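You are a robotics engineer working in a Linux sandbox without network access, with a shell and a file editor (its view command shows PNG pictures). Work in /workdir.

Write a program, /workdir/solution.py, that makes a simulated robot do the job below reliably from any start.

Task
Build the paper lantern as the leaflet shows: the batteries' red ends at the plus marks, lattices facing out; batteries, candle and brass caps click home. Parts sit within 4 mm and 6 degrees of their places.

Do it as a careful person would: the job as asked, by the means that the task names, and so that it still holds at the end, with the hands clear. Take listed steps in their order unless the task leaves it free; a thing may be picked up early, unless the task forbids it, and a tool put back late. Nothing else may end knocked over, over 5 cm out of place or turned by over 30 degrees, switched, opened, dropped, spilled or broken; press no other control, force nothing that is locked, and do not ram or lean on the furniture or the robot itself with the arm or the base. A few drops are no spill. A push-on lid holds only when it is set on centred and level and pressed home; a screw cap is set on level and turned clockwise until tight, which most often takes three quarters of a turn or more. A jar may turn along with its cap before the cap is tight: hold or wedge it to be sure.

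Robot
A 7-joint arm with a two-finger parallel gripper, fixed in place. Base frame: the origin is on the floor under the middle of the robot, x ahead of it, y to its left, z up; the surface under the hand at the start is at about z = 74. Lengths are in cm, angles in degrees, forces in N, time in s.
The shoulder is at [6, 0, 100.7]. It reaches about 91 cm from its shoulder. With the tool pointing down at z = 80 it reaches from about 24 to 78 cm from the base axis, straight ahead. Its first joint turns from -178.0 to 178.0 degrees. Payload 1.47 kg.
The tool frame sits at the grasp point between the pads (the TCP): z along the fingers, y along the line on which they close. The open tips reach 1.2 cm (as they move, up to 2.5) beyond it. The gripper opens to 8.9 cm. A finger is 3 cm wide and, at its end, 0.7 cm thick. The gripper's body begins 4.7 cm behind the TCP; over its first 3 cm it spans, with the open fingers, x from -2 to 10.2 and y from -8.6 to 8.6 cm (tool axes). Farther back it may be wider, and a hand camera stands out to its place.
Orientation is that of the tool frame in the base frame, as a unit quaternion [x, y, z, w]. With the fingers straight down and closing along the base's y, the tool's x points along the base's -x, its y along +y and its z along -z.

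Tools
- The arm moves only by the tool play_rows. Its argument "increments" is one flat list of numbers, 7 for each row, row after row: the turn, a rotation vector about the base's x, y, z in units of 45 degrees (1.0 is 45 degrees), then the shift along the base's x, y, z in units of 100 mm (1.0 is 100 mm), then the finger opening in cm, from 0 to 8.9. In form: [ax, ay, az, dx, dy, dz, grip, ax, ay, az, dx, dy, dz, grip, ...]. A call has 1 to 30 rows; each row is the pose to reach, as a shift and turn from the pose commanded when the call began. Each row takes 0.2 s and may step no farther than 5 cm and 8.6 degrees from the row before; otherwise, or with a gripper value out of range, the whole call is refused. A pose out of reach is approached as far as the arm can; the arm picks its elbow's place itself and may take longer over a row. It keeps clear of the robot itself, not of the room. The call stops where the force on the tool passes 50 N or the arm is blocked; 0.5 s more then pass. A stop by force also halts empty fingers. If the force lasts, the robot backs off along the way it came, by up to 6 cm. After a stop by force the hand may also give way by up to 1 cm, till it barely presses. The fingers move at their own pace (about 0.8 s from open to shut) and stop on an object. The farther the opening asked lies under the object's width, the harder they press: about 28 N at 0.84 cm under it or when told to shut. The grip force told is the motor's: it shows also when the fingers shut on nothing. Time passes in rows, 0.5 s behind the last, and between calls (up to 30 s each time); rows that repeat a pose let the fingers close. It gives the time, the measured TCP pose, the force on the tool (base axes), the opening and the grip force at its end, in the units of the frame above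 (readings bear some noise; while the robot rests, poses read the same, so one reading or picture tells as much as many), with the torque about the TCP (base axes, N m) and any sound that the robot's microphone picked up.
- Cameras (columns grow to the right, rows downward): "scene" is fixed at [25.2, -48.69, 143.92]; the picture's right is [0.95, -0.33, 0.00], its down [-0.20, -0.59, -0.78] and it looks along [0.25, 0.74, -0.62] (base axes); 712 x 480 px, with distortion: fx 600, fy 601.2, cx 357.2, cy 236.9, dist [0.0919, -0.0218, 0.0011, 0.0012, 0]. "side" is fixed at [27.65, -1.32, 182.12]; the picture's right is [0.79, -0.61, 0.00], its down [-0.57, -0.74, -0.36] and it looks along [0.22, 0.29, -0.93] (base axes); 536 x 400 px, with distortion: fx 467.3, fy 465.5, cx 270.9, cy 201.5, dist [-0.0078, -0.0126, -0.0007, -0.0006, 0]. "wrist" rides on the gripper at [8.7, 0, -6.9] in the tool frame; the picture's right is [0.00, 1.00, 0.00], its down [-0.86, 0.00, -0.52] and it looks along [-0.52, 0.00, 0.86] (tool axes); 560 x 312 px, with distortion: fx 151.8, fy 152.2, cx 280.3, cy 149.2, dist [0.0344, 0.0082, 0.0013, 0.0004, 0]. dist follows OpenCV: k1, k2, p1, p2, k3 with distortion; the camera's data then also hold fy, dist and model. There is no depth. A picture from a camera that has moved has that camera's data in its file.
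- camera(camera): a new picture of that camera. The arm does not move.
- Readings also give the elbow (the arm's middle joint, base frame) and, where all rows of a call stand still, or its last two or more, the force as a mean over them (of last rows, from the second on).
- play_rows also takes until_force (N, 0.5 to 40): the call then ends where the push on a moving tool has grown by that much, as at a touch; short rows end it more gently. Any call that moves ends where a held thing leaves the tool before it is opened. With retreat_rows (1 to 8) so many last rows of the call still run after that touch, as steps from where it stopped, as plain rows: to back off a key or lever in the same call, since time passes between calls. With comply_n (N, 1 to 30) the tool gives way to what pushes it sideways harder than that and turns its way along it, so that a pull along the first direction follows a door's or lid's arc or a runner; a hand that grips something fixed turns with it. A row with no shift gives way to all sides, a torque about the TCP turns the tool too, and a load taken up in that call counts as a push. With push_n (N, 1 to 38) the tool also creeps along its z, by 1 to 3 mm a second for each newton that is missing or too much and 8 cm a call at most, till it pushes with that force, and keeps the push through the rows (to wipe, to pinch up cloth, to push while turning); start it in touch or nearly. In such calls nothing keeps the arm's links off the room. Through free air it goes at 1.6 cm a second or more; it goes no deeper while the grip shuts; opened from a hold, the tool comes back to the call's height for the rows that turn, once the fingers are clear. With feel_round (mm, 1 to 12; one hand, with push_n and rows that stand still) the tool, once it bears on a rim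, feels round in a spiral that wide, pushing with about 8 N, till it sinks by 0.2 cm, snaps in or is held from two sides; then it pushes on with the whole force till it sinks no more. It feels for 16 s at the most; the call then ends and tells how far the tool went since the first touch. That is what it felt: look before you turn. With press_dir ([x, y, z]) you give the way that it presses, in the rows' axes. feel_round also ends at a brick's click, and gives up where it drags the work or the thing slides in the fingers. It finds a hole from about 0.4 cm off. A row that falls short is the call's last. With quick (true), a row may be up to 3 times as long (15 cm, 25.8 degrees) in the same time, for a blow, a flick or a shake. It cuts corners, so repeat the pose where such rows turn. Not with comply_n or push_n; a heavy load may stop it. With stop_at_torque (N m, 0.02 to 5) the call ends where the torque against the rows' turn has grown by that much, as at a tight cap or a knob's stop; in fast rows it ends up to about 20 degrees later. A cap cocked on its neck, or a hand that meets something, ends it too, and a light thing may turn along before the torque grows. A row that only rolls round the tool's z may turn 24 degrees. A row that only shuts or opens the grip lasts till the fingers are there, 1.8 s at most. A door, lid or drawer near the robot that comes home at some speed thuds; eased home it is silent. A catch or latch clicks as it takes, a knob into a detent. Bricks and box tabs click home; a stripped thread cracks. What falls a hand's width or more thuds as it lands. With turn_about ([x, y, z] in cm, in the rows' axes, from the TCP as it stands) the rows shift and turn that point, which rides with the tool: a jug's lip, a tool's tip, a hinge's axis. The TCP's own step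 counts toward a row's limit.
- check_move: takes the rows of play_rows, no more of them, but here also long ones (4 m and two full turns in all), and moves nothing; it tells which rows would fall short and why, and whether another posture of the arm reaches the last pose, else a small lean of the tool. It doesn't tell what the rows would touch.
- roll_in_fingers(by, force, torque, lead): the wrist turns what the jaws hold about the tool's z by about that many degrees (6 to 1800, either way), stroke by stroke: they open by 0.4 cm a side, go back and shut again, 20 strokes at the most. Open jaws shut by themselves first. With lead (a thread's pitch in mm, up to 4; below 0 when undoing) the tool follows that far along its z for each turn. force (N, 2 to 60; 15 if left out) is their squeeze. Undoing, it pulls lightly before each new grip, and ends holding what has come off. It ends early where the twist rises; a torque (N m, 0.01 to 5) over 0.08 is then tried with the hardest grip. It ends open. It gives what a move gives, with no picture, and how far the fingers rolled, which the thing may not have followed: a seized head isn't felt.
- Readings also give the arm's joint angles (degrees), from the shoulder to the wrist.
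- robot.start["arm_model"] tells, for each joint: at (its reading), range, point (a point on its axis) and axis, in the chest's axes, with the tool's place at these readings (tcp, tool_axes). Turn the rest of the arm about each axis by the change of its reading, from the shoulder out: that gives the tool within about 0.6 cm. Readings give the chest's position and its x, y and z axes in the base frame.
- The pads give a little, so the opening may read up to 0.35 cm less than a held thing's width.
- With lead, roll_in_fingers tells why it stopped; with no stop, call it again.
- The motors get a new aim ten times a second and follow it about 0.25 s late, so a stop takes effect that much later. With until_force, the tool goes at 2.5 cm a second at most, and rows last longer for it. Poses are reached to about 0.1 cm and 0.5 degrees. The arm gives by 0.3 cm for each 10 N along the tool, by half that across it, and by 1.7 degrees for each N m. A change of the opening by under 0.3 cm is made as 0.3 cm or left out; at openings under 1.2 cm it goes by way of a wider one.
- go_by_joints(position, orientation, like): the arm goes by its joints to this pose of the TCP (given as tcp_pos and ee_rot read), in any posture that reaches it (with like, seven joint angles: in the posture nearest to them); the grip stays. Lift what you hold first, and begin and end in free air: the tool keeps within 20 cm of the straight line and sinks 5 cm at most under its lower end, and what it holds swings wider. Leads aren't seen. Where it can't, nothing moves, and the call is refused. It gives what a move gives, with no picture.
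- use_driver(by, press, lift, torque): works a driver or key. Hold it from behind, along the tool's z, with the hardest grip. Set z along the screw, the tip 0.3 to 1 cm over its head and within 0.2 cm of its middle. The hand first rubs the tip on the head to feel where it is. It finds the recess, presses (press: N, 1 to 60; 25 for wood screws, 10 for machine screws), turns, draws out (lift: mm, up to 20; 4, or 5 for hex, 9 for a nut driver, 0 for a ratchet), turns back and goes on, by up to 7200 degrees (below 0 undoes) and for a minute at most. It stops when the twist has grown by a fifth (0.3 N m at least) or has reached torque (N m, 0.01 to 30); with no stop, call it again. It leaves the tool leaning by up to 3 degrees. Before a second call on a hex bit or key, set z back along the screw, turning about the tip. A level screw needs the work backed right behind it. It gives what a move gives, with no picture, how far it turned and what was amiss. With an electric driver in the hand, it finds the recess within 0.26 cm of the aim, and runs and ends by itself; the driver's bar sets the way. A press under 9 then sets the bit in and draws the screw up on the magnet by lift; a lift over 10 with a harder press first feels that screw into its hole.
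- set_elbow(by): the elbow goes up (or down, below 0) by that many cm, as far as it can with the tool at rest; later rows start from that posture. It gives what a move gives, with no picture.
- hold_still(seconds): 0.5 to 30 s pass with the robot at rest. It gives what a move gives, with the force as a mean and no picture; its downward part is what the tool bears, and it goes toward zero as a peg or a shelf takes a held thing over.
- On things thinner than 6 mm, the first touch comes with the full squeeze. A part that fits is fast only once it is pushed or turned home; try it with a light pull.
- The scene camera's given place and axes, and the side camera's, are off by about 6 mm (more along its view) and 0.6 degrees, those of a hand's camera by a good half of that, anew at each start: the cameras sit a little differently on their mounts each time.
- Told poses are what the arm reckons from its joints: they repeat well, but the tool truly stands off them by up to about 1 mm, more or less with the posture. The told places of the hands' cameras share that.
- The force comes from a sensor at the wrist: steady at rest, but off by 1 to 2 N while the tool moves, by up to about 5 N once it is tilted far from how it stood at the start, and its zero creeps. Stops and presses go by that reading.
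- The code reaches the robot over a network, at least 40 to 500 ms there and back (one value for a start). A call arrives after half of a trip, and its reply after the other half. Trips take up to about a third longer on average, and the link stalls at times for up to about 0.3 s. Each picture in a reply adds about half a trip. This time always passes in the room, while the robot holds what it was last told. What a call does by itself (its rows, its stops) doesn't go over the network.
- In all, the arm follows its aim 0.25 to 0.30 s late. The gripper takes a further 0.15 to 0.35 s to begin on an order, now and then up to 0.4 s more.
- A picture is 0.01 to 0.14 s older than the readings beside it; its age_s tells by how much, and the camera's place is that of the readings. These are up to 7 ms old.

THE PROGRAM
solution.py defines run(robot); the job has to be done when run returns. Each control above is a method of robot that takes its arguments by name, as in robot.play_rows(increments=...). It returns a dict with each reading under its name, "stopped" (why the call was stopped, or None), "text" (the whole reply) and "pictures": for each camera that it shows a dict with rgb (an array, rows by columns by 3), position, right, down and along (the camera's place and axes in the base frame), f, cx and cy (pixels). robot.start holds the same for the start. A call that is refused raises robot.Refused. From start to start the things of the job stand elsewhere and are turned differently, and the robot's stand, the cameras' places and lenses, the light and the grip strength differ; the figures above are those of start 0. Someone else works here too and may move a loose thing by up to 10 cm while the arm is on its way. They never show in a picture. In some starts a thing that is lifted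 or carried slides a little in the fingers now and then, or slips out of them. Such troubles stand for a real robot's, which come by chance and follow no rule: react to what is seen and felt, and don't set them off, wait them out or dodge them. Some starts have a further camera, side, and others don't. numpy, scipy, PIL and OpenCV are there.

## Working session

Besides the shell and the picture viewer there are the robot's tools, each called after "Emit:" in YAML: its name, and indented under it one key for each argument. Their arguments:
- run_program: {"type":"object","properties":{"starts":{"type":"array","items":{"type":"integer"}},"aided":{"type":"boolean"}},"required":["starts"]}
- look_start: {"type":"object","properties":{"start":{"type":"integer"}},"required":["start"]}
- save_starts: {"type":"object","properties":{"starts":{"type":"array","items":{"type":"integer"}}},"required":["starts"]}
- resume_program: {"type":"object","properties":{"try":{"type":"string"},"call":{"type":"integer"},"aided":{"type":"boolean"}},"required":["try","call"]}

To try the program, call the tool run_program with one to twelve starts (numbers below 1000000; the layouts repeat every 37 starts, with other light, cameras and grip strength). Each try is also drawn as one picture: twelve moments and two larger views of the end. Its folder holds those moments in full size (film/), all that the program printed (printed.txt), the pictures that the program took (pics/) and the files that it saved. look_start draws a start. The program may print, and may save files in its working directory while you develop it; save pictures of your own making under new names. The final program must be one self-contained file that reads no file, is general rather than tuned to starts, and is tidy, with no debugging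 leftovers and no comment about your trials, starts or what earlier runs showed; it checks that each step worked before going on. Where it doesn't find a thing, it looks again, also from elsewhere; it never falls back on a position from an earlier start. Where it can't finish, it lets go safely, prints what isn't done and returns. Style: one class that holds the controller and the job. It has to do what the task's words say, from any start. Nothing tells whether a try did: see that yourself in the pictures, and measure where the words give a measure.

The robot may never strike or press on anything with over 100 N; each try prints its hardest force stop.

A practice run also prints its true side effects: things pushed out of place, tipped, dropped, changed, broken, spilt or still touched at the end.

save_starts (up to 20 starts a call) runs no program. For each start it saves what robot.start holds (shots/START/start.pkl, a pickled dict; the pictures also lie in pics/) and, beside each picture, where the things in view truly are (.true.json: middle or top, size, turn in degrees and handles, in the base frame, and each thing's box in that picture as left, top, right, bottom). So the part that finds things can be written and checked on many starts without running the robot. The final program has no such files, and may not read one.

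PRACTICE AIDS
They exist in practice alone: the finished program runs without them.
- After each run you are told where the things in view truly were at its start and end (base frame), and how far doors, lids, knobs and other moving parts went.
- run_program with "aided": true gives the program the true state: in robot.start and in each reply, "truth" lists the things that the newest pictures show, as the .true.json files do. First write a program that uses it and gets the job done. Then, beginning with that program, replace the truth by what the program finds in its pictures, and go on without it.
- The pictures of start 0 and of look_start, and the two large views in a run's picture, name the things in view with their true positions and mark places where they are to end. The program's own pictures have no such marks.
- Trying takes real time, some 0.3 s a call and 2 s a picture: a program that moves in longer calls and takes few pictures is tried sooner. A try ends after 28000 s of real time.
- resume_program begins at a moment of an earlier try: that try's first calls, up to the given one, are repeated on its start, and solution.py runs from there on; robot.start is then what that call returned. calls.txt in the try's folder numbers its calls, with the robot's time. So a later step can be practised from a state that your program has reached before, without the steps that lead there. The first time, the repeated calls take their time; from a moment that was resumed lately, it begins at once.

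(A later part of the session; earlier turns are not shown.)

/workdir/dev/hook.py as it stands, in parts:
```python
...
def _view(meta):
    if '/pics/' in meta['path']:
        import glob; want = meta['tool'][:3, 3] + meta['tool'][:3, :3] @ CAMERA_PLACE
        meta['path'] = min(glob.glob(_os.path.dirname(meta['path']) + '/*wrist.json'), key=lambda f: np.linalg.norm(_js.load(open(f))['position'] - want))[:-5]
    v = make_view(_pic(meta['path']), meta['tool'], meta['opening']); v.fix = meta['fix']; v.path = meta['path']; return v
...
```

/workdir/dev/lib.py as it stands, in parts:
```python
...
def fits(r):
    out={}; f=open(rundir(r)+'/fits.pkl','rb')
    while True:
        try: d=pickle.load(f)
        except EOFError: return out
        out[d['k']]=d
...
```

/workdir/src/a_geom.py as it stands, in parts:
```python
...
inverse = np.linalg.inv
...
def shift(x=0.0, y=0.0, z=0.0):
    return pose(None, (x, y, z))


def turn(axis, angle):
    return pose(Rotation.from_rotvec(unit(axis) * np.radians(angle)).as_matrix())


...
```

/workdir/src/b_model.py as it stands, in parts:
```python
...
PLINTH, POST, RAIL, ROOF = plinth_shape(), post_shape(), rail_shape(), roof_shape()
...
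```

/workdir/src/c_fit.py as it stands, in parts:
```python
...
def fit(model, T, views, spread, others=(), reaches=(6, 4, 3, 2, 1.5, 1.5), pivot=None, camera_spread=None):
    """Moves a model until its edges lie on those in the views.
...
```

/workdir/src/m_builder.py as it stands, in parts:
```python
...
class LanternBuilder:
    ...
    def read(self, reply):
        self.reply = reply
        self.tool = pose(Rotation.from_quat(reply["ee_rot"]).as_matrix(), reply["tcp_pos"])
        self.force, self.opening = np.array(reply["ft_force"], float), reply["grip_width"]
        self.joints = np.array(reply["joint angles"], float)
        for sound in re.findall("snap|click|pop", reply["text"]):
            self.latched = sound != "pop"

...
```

```bash
cd /workdir && cat dev/hook.py; cat dev/tr.py; python dev/tr.py 020 | cut -c1-220 | head -80
```

```text
# ================================================================ DEV ONLY
import pickle as _pk, time as _tm, os as _os, json as _js, traceback as _tb, io as _io
np.set_printoptions(precision=2, suppress=True, linewidth=220)
def vec(T): return np.r_[T[:3,3],np.degrees(Rotation.from_matrix(T[:3,:3]).as_rotvec())]
_NAMED = {m.name: m for m, _ in STOCK}
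_NAMED.update({f'{n}#{k}': w for n, ws in WAYS.items() for k, w in enumerate(ws)})
_TRUE = {'battery': 'lantern battery', 'post': 'grooved post', 'rail': 'top rail', 'roof': 'lantern roof', 'plinth': 'lantern plinth', 'lantern': 'lantern plinth', 'cream panel': 'cream lattice panel', 'red panel': 'red lattice panel'}
_IDS = {id(v): k for k, v in _NAMED.items()}
def _pic(path):
    p = _js.load(open(path + '.json')); p['rgb'] = cv2.imread(path + '.png')[..., ::-1].copy(); return p
def _view(meta):
    if '/pics/' in meta['path']:
        import glob; want = meta['tool'][:3, 3] + meta['tool'][:3, :3] @ CAMERA_PLACE
        meta['path'] = min(glob.glob(_os.path.dirname(meta['path']) + '/*wrist.json'), key=lambda f: np.linalg.norm(_js.load(open(f))['position'] - want))[:-5]
    v = make_view(_pic(meta['path']), meta['tool'], meta['opening']); v.fix = meta['fix']; v.path = meta['path']; return v
def _meta(v): return dict(path=v.path, tool=v.tool, opening=v.opening, fix=v.fix)
class _P(_pk.Pickler):
    def persistent_id(s, o):
        if id(o) in _IDS: return _IDS[id(o)]
        if isinstance(o, SimpleNamespace) and hasattr(o, 'smooth'): return _pk.dumps(_meta(o)).hex()
class _U(_pk.Unpickler):
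    cache = {}
    def persistent_load(s, k):
        if k in _NAMED: return _NAMED[k]
        if k not in s.cache: s.cache[k] = _view(_pk.loads(bytes.fromhex(k)))
        return s.cache[k]
class _Robot:
    def __init__(s, r, n=0): s.r = r; s.n = n; s.start = r.start; s.Refused = r.Refused; s.f = open('calls.log', 'w', buffering=1); s.truth = []; s.tf = open('truth.log', 'w', buffering=1)
    def __getattr__(s, name):
        def call(**kw):
            d = getattr(s.r, name)(**kw); s.n += 1
            if name == 'camera' and d.get('truth') is not None:
                s.truth = d['truth']['things'] if isinstance(d['truth'], dict) else d['truth']
                print(s.n, _js.dumps([[t['name'], t.get('centre'), t.get('yaw'), t.get('tilt')] for t in s.truth]), file=s.tf)
            inc = kw.get('increments'); o = {k: v for k, v in kw.items() if k != 'increments'}
            extra = [l for l in d['text'].split('\n') if l.split(':')[0] not in ('time', 'tcp_pos', 'ee_rot', 'ft_force', 'ft_torque', 'grip_width', 'finger_force', 'joint angles', 'elbow', 'chest position', 'chest axes', "joints allow a turn about the tool's z of")]
            print(s.n, d.get('time'), name, f'{len(inc)//7}r g{inc[-1]:.1f}' if inc else '', o or '', d.get('tcp_pos'), 'F', d.get('ft_force'), 'T', d.get('ft_torque'), 'w', d.get('grip_width'), d.get('finger_force'), np.round(d.get('joint angles', [])).astype(int).tolist(), ' | '.join(extra)[:260] if name != 'camera' else '', file=s.f)
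            return d
        return call
class _Dev(LanternBuilder):
    def seen(s, v, picture):
        if True:
            _os.makedirs('mine', exist_ok=True); v.path = f'{_os.getcwd()}/mine/{s.robot.n:03d}_wrist'; p = dict(picture)
            cv2.imwrite(v.path + '.png', np.asarray(p.pop('rgb'))[..., 2::-1]); _js.dump({k: np.asarray(x).tolist() for k, x in p.items()}, open(v.path + '.json', 'w'))
    def note(s, tag, r, *rest):
        head = f'{s.robot.n} {s.reply["time"]:.0f}s {tag}'
        if r is not None:
            s.k += 1; head += f' #{s.k} {r.model.name} s{r.score:.2f} c{r.colour:.2f} n{r.seen:.0f} at{apply(r.pose, r.model.middle)}'
            name = _TRUE.get(r.model.name); mid = apply(r.pose, (r.model.corners.min(0) + r.model.corners.max(0)) / 2 if r.model is POST else r.model.middle)
            near = min([t for t in s.robot.truth if t['name'] == name], key=lambda t: np.linalg.norm(mid - t['centre']), default=None)
            if near:
                e = mid - near['centre']; lw = r.pose[:3, 2 if r.model is BATTERY else 0]
                head += f' err{e} yaw{(bearing(lw) - near["yaw"] + 45) % 90 - 45:.0f} t{near["tilt"]}'
            _pk.dump(dict(k=s.k, n=s.robot.n, tag=tag, model=r.model.name, pose=r.pose, views=[_meta(v) for v in r.views], things=[(t.model.name, t.pose, t.lost) for t in s.things]), s.fits); s.fits.flush()
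        print(head, *rest, file=s.log)
        if tag.isupper() and s.shown < 6: s.shown += 1; print(head[:60], *rest[:1])
    def checkpoint(s, name):
        with open(f'ck_{s.robot.n}.pkl', 'wb') as f: _P(f).dump({k: v for k, v in s.__dict__.items() if k not in ('robot', 'log', 'fits', 'reply', 'base', 'shown')})
        s.note('--- ' + name, None, f'cpu {_tm.process_time():.0f}')
        if name == CONFIG.get('stop'): raise SystemExit
        if CONFIG.get('collect'):
            out = []
            for t in sorted([t for t in s.things if t.carrier is None and not is_large(t.model)], key=lambda t: bearing(middle_of(t) - SHOULDER)):
                vs = []
                try:
                    for k in range(3): vs.append(s.look_at(middle_of(t), 15 + t.model.radius / 2, earlier=vs))
                except RuntimeError as e: s.note('TROUBLE', None, e)
                out.append((t, vs))
            with open('collect.pkl', 'wb') as f: _P(f).dump((s.things, s.table, out))
            raise SystemExit
def run(robot):
    global NUMBERS
    n = 0
    if CONFIG.get('resume'): n = CONFIG['resume'][1]
    b = _Dev(_Robot(robot, n)); b.k = b.shown = 0; b.base = n; b.log = open('log.txt', 'w', buffering=1); b.fits = open('fits.pkl', 'wb')
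    if n:
        b.__dict__.update(_U(open(f'/workdir/runs/{CONFIG["resume"][0]}/ck_{n}.pkl', 'rb')).load()); NUMBERS = itertools.count(1000 + n * 10)
    try: b.run(); b.note('END', None, f'cpu {_tm.process_time():.0f}')
    except SystemExit: pass
    except Exception: print(_tb.format_exc()[-900:]); print(_tb.format_exc(), file=b.log)
"tr.py RUN: condensed troubles"
import glob,sys,re
for d in sorted(glob.glob(f'/workdir/runs/{sys.argv[1]}*'),key=lambda d:int(d.split('start')[1])):
    out=[]; prev=None
    for l in open(d+'/log.txt'):
        w=l.split()
        if len(w)>2 and w[0].isdigit() and w[2] in('MISHAP','TROUBLE','SHORT','MAKING','NUDGE','END'):
            t=' '.join(w[3:10]) if w[2] in('MISHAP','TROUBLE') else ' '.join(w[2:5]) if w[2]!='SHORT' else 'SHORT'
            if prev and prev[1]==t:
                if w[0]!=prev[3]: prev[2]+=1; prev[3]=w[0]
            else: prev=[w[0],t,1,w[0]]; out.append(prev)
    print(d.split('/')[-1],'; '.join(f'{n} {t}'+(f' x{c}' if c>1 else '') for n,t,c,_ in out)[:int(sys.argv[2]) if len(sys.argv)>2 else 600])
020_start2 288 there is no way to take a x11; 337 END cpu 79
020_start4 39 a battery slipped out of the fingers; 262 a panel met something over its grooves x4; 309 a panel did not go into its x2; 386 a cream panel was not found again; 400 a panel met something over its grooves x18
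020_start6 379 a rail stuck on its way down x7; 580 a cap does not sit in its x2; 679 a plinth was not found again x2; 755 SHORT; 760 a plinth was not found again; 815 SHORT; 820 a plinth was not found again x5; 1045 the
020_start7 365 a rail stuck on its way down x4; 460 a rail does not sit in its; 520 a rail stuck on its way down x2; 616 there is no way to take a; 691 a plinth was not found again x2; 766 SHORT; 771 a plinth was not fou
020_start20 150 SHORT x2; 153 the arm did not get where it; 156 SHORT x2; 158 the arm did not get where it; 161 SHORT x2; 163 the arm did not get where it; 166 SHORT x2; 168 the arm did not get where it; 171 SHORT x2; 17
020_start30 178 a post slipped out of the fingers; 186 there is no way to take a x16; 282 END cpu 46
```

```bash
cd /workdir && grep -n "lowered\|check\|probe.*\|plan " runs/020_start6/log.txt | cut -c1-170 | awk '/lower rails/{f=1} f' | head -90
```

```text
166:313 560s plan rail ('lower rails', 0) cost 0.9 open 3.8 gap 0.60 tilt 0/0 [  0.     0.     2.15   0.   180.     0.  ]
171:324 578s probe [0 0] 0.04 [0.07 0.17 0.06] [0.02 0.01 0.04] [ 0.6 -0.3 -0.2]
172:326 583s lowered 0.14 [ 0.4 -0.1  0.3]
174:329 586s check #112 rail s0.74 c1.00 n409 at[34.92 -7.52 89.44] err[ 0.02 -0.12  0.04] yaw-0 t0 0.18 [0.01 0.1  0.04] [0.74 0.63 0.66 0.72 0.66 0.64]
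177:333 591s plan rail ('lower rails', 1) cost 0.8 open 3.8 gap 0.60 tilt 0/0 [  0.     0.     2.15   0.   180.     0.  ]
182:344 610s probe [0 0] -0.04 [-0.02 -0.07 -0.03] [ 0.02  0.03 -0.04] [ 0.3 -0.5 -0.1]
183:346 615s lowered 0.09 [0.1 0.  0.7]
185:349 618s check #119 rail s0.67 c1.00 n409 at[41.47  2.57 89.42] err[ 0.07 -0.03  0.02] yaw0 t0 0.12 [0.07 0.06 0.02] [0.67 0.55 0.63 0.58 0.61 0.56]
188:353 624s plan rail ('upper rails', 1) cost 0.9 open 3.8 gap 0.60 tilt 0/0 [ -0.     0.    -2.15   0.     0.   180.  ]
193:365 647s probe [0 0] 0.01 [ 0.24 -0.06 -0.08] [0.05 0.03 0.01] [ 0.1 -0.7 -0.4]
194:367 650s lowered 1.2 [ 0.  -0.3 -0.1]
195:368 652s lowered H1.03 [-0.1 -0.4  0.9]
196:370 656s lowered 1.01 [-0.1 -0.7  1.1]
197:372 661s lowered 0.92 [-0.3 -0.2  0.6]
198:373 663s lowered H0.90 [ 0.  -0.1  0. ]
199:375 668s lowered 0.39 [-0.3 -0.1  0.2]
200:377 673s lowered 0.37 [ 0.3 -0.3  0.4]
201:378 675s lowered H0.38 [-0.2 -0.3  0. ]
205:383 684s probe [0.08 0.13] 0.12 [-0.01  0.13  0.  ] [0.02 0.02 0.12] [ 0.5 -0.1 -0.1]
206:385 686s lowered 1.26 [-0.3 -0.3  0.5]
207:386 688s lowered H1.22 [ 0.  -0.4  0.1]
208:388 693s lowered 1.21 [-0.1 -0.1  0.6]
209:390 699s lowered 0.61 [-0.3 -0.4  0.1]
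210:391 701s lowered H0.61 [-0.3 -0.4  0.4]
211:393 706s lowered 0.63 [-0.3 -0.5  0.2]
212:395 710s lowered 0.64 [-0.2 -0.3  0.7]
213:396 712s lowered H0.62 [-0.7 -0.3  1.1]
217:401 720s probe [-0.15  0.  ] 0.16 [0.07 0.13 0.08] [0.03 0.04 0.16] [ 0.7 -0.7 -0.3]
218:403 723s lowered 1.12 [ 0.3 -0.7  0.3]
219:404 725s lowered H0.94 [ 0.2 -0.4  0.9]
220:406 730s lowered 0.92 [-0.3 -0.4  1.3]
221:408 735s lowered 0.74 [ 0.  -0.3 -0.2]
222:409 737s lowered H0.49 [-0.4 -0.1  0.2]
223:411 742s lowered 0.27 [-0.3 -0.6  1.3]
224:413 747s lowered 0.26 [ 0.1 -0.3  0.8]
225:414 749s lowered H0.24 [-0.2 -0.5  0.8]
227:417 752s check #130 rail s0.72 c1.00 n355 at[33.16  0.71 89.5 ] err[-0.04 -0.09 -0.2 ] yaw-0 t176 0.15 [0.01 0.03 0.1 ] [0.72 0.69 0.69 0.72 0.73 0.72]
230:422 762s plan rail ('upper rails', 0) cost 0.9 open 3.8 gap 0.60 tilt 0/0 [ -0.     0.    -2.15   0.     0.   180.  ]
235:434 786s probe [0 0] 0.13 [-0.28 -0.01  0.24] [ 0.01 -0.01  0.13] [0.7 0.6 2.2]
236:436 789s lowered 1.24 [ 0.1 -0.4  0.4]
237:437 791s lowered H1.21 [ 0.2 -0.1  1. ]
238:439 796s lowered 1.19 [-0.2  0.2  0.8]
239:441 801s lowered 1.17 [-0.1 -0.1  0.9]
240:442 803s lowered H0.93 [-0.1 -0.3  1.1]
241:444 808s lowered 0.93 [ 0.  -0.2  0.8]
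242:446 813s lowered 0.73 [ 0.  -0.2  0.7]
243:447 815s lowered H0.56 [-0.3  0.5  0.3]
247:452 823s probe [0.08 0.13] -0.0 [ 0.14  0.04 -0.17] [ 0.01  0.02 -0.  ] [-0.1 -0.2 -0.2]
248:454 825s lowered 1.26 [ 0.  -0.1  1.1]
249:455 827s lowered H1.17 [-0.2 -0.4  1.4]
250:457 832s lowered 1.14 [-0.2 -0.3  1.4]
251:459 837s lowered 1.14 [-0.5 -0.5  1.2]
252:460 839s lowered H1.16 [-0.8  0.   1.5]
253:462 845s lowered 0.57 [-0.1 -0.1  0.4]
254:464 851s lowered 0.43 [-0.1  0.   0. ]
255:465 853s lowered H0.30 [-0.6 -0.4  0.7]
259:470 860s probe [-0.15  0.  ] 0.1 [-0.02  0.11 -0.04] [0.05 0.02 0.1 ] [0.1 0.1 1.5]
260:472 863s lowered 1.2 [ 0.4 -0.1 -0.6]
261:473 866s lowered H0.72 [-0.4  0.   1.6]
262:475 870s lowered 0.74 [-0.1 -0.2  1.2]
263:477 875s lowered 0.75 [-0.1  0.1  1. ]
264:478 877s lowered H0.76 [-0.3  0.1  1.9]
265:480 882s lowered 0.75 [-0.3  0.2  1.2]
266:482 887s lowered 0.63 [-0.1  0.   0.9]
267:483 890s lowered H0.44 [-0.7 -0.2  2.4]
273:494 906s plan rail ('upper rails', 0) cost 0.8 open 3.8 gap 0.60 tilt 0/0 [ -0.     0.    -2.15   0.     0.   180.  ]
278:505 925s probe [ 0.08 -0.13] 0.12 [-0.29 -0.17  0.12] [0.   0.06 0.12] [0.6 0.4 1.6]
279:507 928s lowered 1.23 [-0.1 -0.4  0.6]
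280:508 930s lowered H0.83 [0.1 0.1 1.1]
281:510 936s lowered 0.56 [0.  0.3 0.6]
282:512 941s lowered 0.57 [ 0.  -0.2  0.7]
283:513 943s lowered H0.60 [-0.4  0.   1.5]
284:515 948s lowered 0.61 [ 0.1 -0.1  0.9]
285:517 952s lowered 0.61 [ 0.2 -0.2  0.2]
286:518 954s lowered H0.60 [-0.1 -0.3  2. ]
290:523 962s probe [0.15 0.  ] 0.07 [-0.23  0.1   0.26] [0.   0.06 0.07] [ 0.2 -0.4 -0.5]
291:525 964s lowered 1.25 [-0.3 -0.2  0.4]
292:526 967s lowered H1.17 [-0.1 -0.5  1.2]
293:528 972s lowered 1.04 [ 0.3 -0.2 -0.1]
294:530 977s lowered 0.93 [0.2 0.  1.1]
295:531 979s lowered H0.94 [-0.8 -0.3  0.9]
296:533 984s lowered 0.95 [-0.2 -0.6  2.2]
297:535 989s lowered 0.88 [0.2 0.  0.4]
298:536 991s lowered H0.88 [ 0.  -0.5  1.4]
302:541 998s probe [-0.07  0.13] 0.14 [-0.25 -0.15  0.21] [-0.    0.05  0.14] [ 0.5 -0.2  2.2]
303:543 1000s lowered 1.23 [ 0.2 -0.4  0.1]
304:544 1003s lowered H0.58 [ 0.2 -0.7  0.8]
305:546 1008s lowered 0.57 [-0.2 -0.1  1. ]
306:548 1013s lowered 0.53 [0.1 0.3 0.9]
307:549 1015s lowered H0.23 [0.2 0.  1.5]
```

```bash
cd /workdir && sed -n 143,158p runs/020_start20/calls.log | cut -c1-330; grep -h -B1 "SLID" runs/020_start*/log.txt | grep " hold " | sed 's/ at\[[^]]*\]//; s/err\[[^]]*\]//' | cut -c1-170 | head -40
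```

```text
143 None camera  {'camera': 'wrist'} None F None T None w None None [] 
144 317.1 play_rows 1r g4.8  [34.71, 44.99, 79.44] F [1.0, 1.5, 0.2] T [-0.13, 0.08, -0.01] w 4.77 0.1 [76, 43, -23, 144, -9, -65, 16] 
145 321.2 play_rows 16r g4.8 {'until_force': 5} [36.9, 48.92, 76.81] F [1.0, 1.7, 0.2] T [-0.15, 0.09, 0.0] w 4.77 0.1 [74, 50, -21, 132, -9, -61, 18] 
146 323.1 play_rows 2r g2.1  [36.99, 48.94, 76.84] F [1.2, 1.7, 0.7] T [-0.15, 0.07, -0.01] w 2.96 21.5 [74, 50, -21, 132, -9, -61, 18] mean force: [1.03, 1.61, 0.38]
147 325.0 play_rows 5r g2.1  [36.98, 48.89, 80.48] F [1.0, 1.6, -0.3] T [-0.12, 0.07, -0.01] w 2.96 20.7 [74, 42, -22, 136, -10, -58, 17] 
148 None camera  {'camera': 'wrist'} None F None T None w None None [] 
149 331.9 play_rows 25r g2.1  [50.24, 2.3, 92.5] F [-0.3, 0.5, -1.0] T [-0.03, -0.04, -0.01] w 2.96 21.0 [32, 53, -71, 88, -119, -95, 175] 
150 333.0 play_rows 9r g2.1  [50.06, 2.0, 92.4] F [-0.1, 0.6, -0.3] T [-0.08, -0.01, -0.01] w 2.96 21.4 [32, 53, -71, 89, -119, -95, 175] out of reach, approached as far as the arm can: row 1 (row 1: joint 6, 7 at its end (1 is at the shoulder); short by 1.9 cm and 5.0 degrees)
151 334.2 play_rows 3r g2.1  [49.98, 1.97, 92.91] F [0.0, 0.5, -0.2] T [-0.06, -0.01, -0.02] w 2.96 21.6 [32, 53, -71, 89, -119, -95, 176] out of reach, approached as far as the arm can: row 1 (row 1: joint 6, 7 at its end (1 is at the shoulder); short by 1.6 cm and 0.0 degrees)
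152 335.7 set_elbow  {'by': 20} [49.98, 1.97, 92.9] F [0.0, 0.6, -0.1] T [-0.09, -0.01, -0.01] w 2.96 21.3 [32, 53, -71, 89, -119, -95, 176] out of reach, approached as far as the arm can: row 1
153 336.9 play_rows 5r g2.1  [49.46, 0.61, 91.28] F [-0.1, 0.7, -0.2] T [-0.09, -0.03, 0.0] w 2.96 21.3 [29, 54, -70, 90, -119, -95, 175] out of reach, approached as far as the arm can: row 1 (row 1: joint 6, 7 at its end (1 is at the shoulder); short by 0.9 cm and 2.0 degrees)
154 None camera  {'camera': 'wrist'} None F None T None w None None [] 
155 340.1 set_elbow  {'by': 20} [49.47, 0.62, 91.3] F [0.1, 0.5, -0.3] T [-0.06, 0.01, 0.01] w 2.96 21.7 [29, 54, -70, 90, -119, -95, 175] out of reach, approached as far as the arm can: row 1
156 341.3 play_rows 24r g2.1  [49.23, 0.57, 92.06] F [0.1, 0.5, -0.2] T [-0.07, 0.02, -0.01] w 2.96 21.4 [30, 53, -70, 91, -119, -95, 175] out of reach, approached as far as the arm can: row 1 (row 1: joint 6, 7 at its end (1 is at the shoulder); short by 1.0 cm and 0.0 degrees)
157 342.8 set_elbow  {'by': 20} [49.23, 0.55, 92.04] F [0.0, 0.6, -0.2] T [-0.09, -0.01, -0.01] w 2.96 21.1 [30, 53, -70, 91, -119, -95, 175] out of reach, approached as far as the arm can: row 1
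158 344.4 play_rows 24r g2.1  [49.04, 0.48, 92.82] F [-0.1, 0.6, -0.2] T [-0.08, -0.01, 0.0] w 2.96 21.2 [30, 51, -70, 91, -121, -94, 175] out of reach, approached as far as the arm can: row 3 (row 3: joint 6, 7 at its end (1 is at the shoulder); short by 3.0 cm and 3.0 degrees)
134 251s hold #43 candle s0.50 c0.52 n226 [-0.03  0.    0.4 ] | alt 0.62 [-0.16  0.07  2.51] 2.93
250 456s hold #79 cream panel s0.60 c0.92 n216  yaw0 t0 [-0.01  0.01  0.21] | alt 0.68 [-0.03  0.31  0.1 ] 0.61
133 284s hold #45 candle s0.52 c0.50 n224 [-0.09  0.01 -1.07] | alt 0.62 [-0.17  0.06  1.05] 2.96
224 402s hold #73 post s0.53 c1.00 n260  yaw-1 t0 [-0.03  0.    0.79] | alt 0.66 [-0.02  0.26  0.28] 2.0
257 466s hold #87 cream panel s0.41 c0.95 n216  yaw0 t0 [-0.02  0.    0.34] | alt 0.68 [-0.    2.11 -7.43] 0.59
398 683s hold #105 cream panel s0.39 c0.99 n227  yaw1 t3 [-0.03  0.01  0.1 ] | alt 0.71 [-0.03  0.42 -0.08] 0.59
479 810s hold #135 cream panel s0.56 c0.92 n240  yaw-0 t13 [ 0.   -0.   -0.92] | alt 0.68 [-0.03 -0.08 -3.54] 0.59
485 891s hold #140 rail s0.58 c0.82 n439  yaw-0 t179 [ 0.01 -0.02  0.51] | alt 0.73 [ 0.02 -0.22 -0.68] 2.0
1035 1794s hold #222 cap s0.60 c0.93 n70 [-0.07 -0.01  0.08] | alt 0.71 [-0.01 -0.11  8.4 ] 1.68
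569 1229s hold #161 cap s0.66 c0.98 n47 [ 0.03 -0.    0.11] | alt 0.80 [ 0.02 -0.05  8.22] 1.63
861 1795s hold #209 cap s0.83 c1.00 n40 [-0.03 -0.01  0.11] | alt 0.93 [ 0.03 -0.09  0.42] 1.56
878 1826s hold #214 cap s0.67 c0.98 n53 [-0.02 -0.   -0.08] | alt 0.80 [-0.55  0.43 -7.41] 1.56
```

```bash
cd /workdir && cat dev/lib.py dev/t26.py dev/ed.py; cat dev/show.py | head -40
```

```text
import sys,glob,pickle; sys.path.insert(0,'/workdir')
for _f in sorted(glob.glob('/workdir/src/*.py'))+['/workdir/dev/hook.py']: exec(compile(open(_f).read(),_f,'exec'))
from tl import save,up,tile,load,truth
np.set_printoptions(precision=2,suppress=True,linewidth=170)
def oldlog(run):
    out=[]
    for p in pickle.load(open(f'/workdir/runs/{run}/log.pkl','rb')):
        w=p['f']<200
        v=make_view(p,pose(p['R'],p['p']),p['g']); v.name=p['name']; v.wrist=w; v.truth=p.get('truth'); out.append(v)
    return out
def rundir(r): return sorted(glob.glob(f'/workdir/runs/{r}*'),key=len)[0]
def fits(r):
    out={}; f=open(rundir(r)+'/fits.pkl','rb')
    while True:
        try: d=pickle.load(f)
        except EOFError: return out
        out[d['k']]=d
def ck(r,n):
    b=LanternBuilder.__new__(LanternBuilder); b.__dict__.update(_U(open(f'{rundir(r)}/ck_{n}.pkl','rb')).load()); b.note=lambda *a:None; return b
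def world(d): 
    out=[thing(_NAMED[n],T) for n,T,lost in d['things'] if not lost]
    return out
def draw(view,items,k=4,others=(),pad=14,box=None,gam=.8):
    pts=[]
    for m,T in items:
        sh=visible_edges(view,m,T,others); pts.append(project(view,apply(T,m.points[sh])))
    P=np.vstack(pts) if pts else np.zeros((0,2))
    if box is None:
        Q=P if len(P) else project(view,apply(items[0][1],items[0][0].corners))
        lo=np.clip(Q.min(0)-pad,0,view.size-20).astype(int);hi=np.clip(Q.max(0)+pad,lo+20,view.size).astype(int)
    else: lo,hi=np.array(box[:2]),np.array(box[2:])
    if k>20: k=k/max(hi-lo)
    im=up((255*(view.smooth[lo[1]:hi[1],lo[0]:hi[0]].clip(0,255)/255)**gam).astype(np.uint8),k)
    for u in P: cv2.circle(im,tuple(np.round(((u-lo+.5)*k-.5)*16).astype(int)),13,(0,255,255),-1,cv2.LINE_AA,4)
    return im
def plane(v,T,r1,r2,k,grid=1.):
    "picture of the xy plane of T"
    a,b=np.meshgrid(np.arange(r1[0],r1[1],1/k),np.arange(r2[1],r2[0],-1/k))
    m=project(v,apply(T,np.dstack([a,b,0*a]))).astype(np.float32)
    im=cv2.remap(v.smooth,m,None,cv2.INTER_CUBIC).clip(0,255);im=(255*(im/255)**.7).astype(np.uint8)
    for x in np.arange(np.ceil(r1[0]/grid),r1[1]/grid)*grid:
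        for y in np.arange(np.ceil(r2[0]/grid),r2[1]/grid)*grid: cv2.circle(im,(int(round((x-r1[0])*k)),int(round((r2[1]-y)*k))),2 if x%1==0 and y%1==0 else 1,(0,255,255) if x and y else (255,0,255),-1)
    return im
def rayd(v,uv):
    K=np.array([[v.focal[0],0,v.centre[0]],[0,v.focal[1],v.centre[1]],[0,0,1]])
    n=cv2.undistortPointsIter(np.array(uv,float).reshape(-1,1,2),K,v.dist,None,None,(3,50,1e-9))[:,0]
    return unit(np.c_[n,np.ones(len(n))]@camera_of(v)[:3,:3].T)
def onz(v,uv,z):
    d=rayd(v,uv);c=camera_of(v)[:3,3];return c+d*((z-c[2])/d[:,2:])
exec(open('/workdir/dev/lib.py').read())
for run in ('020_start30','020_start7','020_start2'):
  n=0
  for k,d in fits(run).items():
    if d['model']=='post' and d['tag'] in('refit','check','locate','found') and n<9:
        n+=1; W=world(d); me=min([t for t in W if t.model is POST],key=lambda t:apart(t.pose,d['pose'])[0]); oth=[t for t in W if t is not me]; vs=[_view(m) for m in d['views']]
        rs=[fit_level(POST,d['pose']@turn(Z,r),vs,RESTING,oth) for r in range(0,360,90)]
        print(run[4:],k,d['tag'],len(vs),np.round([r.score for r in rs],2),np.round([(r.score-.4)*r.seen for r in rs]))
def sub(f,a,b,n=1):
    f='/workdir/'+(f if '/' in f else 'src/'+f+('' if f.endswith('.py') else '.py')); s=open(f).read(); assert a in s,(f,a[:80]); open(f,'w').write(s.replace(a,b,n))
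def between(f,a,b,new):
    f='/workdir/'+(f if '/' in f else 'src/'+f+('' if f.endswith('.py') else '.py')); s=open(f).read(); i=s.index(a); j=s.index(b,i) if b else len(s); open(f,'w').write(s[:i]+new+s[j:])
"show.py RUN k1 k2 ... : draws fits (newest view); kA = all things in full view; kV = all views"
exec(open('/workdir/dev/lib.py').read())
ims=[]; size=380
for a in sys.argv[1:]:
    if '_' in a: F=fits(a); continue
    if a[0]=='s': size=int(a[1:]); continue
    d=F[int(a.rstrip('AVR'))]; m=_NAMED[d['model']]; W=world(d); me=min([t for t in W if t.model is m] or [None],key=lambda t:t and apart(t.pose,d['pose'])[0]); oth=[t for t in W if t is not me]
    for meta in (d['views'] if 'V' in a else d['views'][-1:]):
        v=_view(meta)
        if 'A' in a: im=draw(v,[(t.model,t.pose) for t in oth]+[(m,d['pose'])],size*1.6,box=(0,0,560,260))
        else: im=draw(v,[(m,d['pose'])],size,oth,pad=22)
        cv2.putText(im,a,(3,16),0,.55,(255,255,255),2); ims.append(im)
save('t1',tile(ims,max(1,min(len(ims),1600//max(i.shape[1] for i in ims)))))
```

```bash
cd /workdir && cat > dev/t27.py <<'E'
exec(open('/workdir/dev/lib.py').read())
for run in ('020_start30','020_start7','020_start2','020_start4'):
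  n=0
  for k,d in fits(run).items():
    if d['model']=='post' and d['tag']=='hold' and n<6:
        n+=1; vs=[_view(m) for m in d['views']]; T=d['pose']; piv=T@shift(z=9.4)
        rs=[fit(POST,T@turn(Z,r),vs,(.05,.05,.05,1,1,.3),(),(3,2,1.5,1.5),piv) for r in range(0,360,90)]
        print(run[4:],k,np.round((inverse(vs[0].tool)@T)[0,:2]),np.round([r.score for r in rs],2),np.round([(r.score-.4)*r.seen for r in rs]))
E
python dev/t27.py
```

```text
start30 53 [1. 0.] [0.8  0.79 0.71 0.75] [100.  98.  81.  88.]
start30 54 [1. 0.] [0.69 0.67 0.6  0.63] [72. 68. 50. 58.]
start30 60 [-1. -0.] [0.75 0.71 0.64 0.68] [89. 78. 60. 71.]
start30 65 [-1. -0.] [0.72 0.68 0.59 0.66] [81. 70. 48. 65.]
start30 66 [-1. -0.] [0.74 0.68 0.63 0.68] [86. 72. 57. 71.]
start30 72 [-0.  1.] [0.65 0.6  0.61 0.64] [66. 54. 56. 65.]
start7 51 [1. 0.] [0.84 0.79 0.74 0.78] [108.  99.  83.  93.]
start7 52 [ 1. -0.] [0.69 0.67 0.59 0.63] [73. 67. 48. 57.]
start7 58 [-1.  0.] [0.84 0.77 0.69 0.75] [108.  92.  71.  87.]
start7 59 [-1.  0.] [0.74 0.66 0.6  0.65] [83. 65. 49. 64.]
start7 65 [ 1. -0.] [0.86 0.83 0.75 0.76] [110. 103.  82.  86.]
start7 66 [ 1. -0.] [0.84 0.8  0.73 0.76] [108.  97.  79.  90.]
start2 50 [1. 0.] [0.64 0.67 0.62 0.59] [82. 69. 56. 64.]
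start2 51 [1. 0.] [0.59 0.57 0.53 0.54] [49. 45. 33. 36.]
start2 57 [ 1. -0.] [0.65 0.66 0.63 0.61] [92. 76. 61. 75.]
start2 58 [1. 0.] [0.5  0.49 0.48 0.5 ] [26. 24. 21. 26.]
start2 64 [1. 0.] [0.65 0.67 0.64 0.63] [87. 70. 62. 77.]
start2 65 [ 1. -0.] [0.6  0.59 0.55 0.58] [69. 52. 39. 61.]
start4 58 [ 1. -0.] [0.77 0.75 0.69 0.69] [96. 90. 73. 74.]
start4 59 [ 1. -0.] [0.65 0.63 0.57 0.59] [65. 58. 43. 47.]
start4 65 [ 1. -0.] [0.81 0.8  0.73 0.75] [107. 104.  85.  88.]
start4 66 [ 1. -0.] [0.82 0.8  0.73 0.74] [109. 105.  85.  86.]
start4 72 [ 1. -0.] [0.8  0.78 0.73 0.75] [114. 106.  92.  96.]
start4 73 [ 1. -0.] [0.54 0.59 0.56 0.53] [35. 49. 42. 33.]
```

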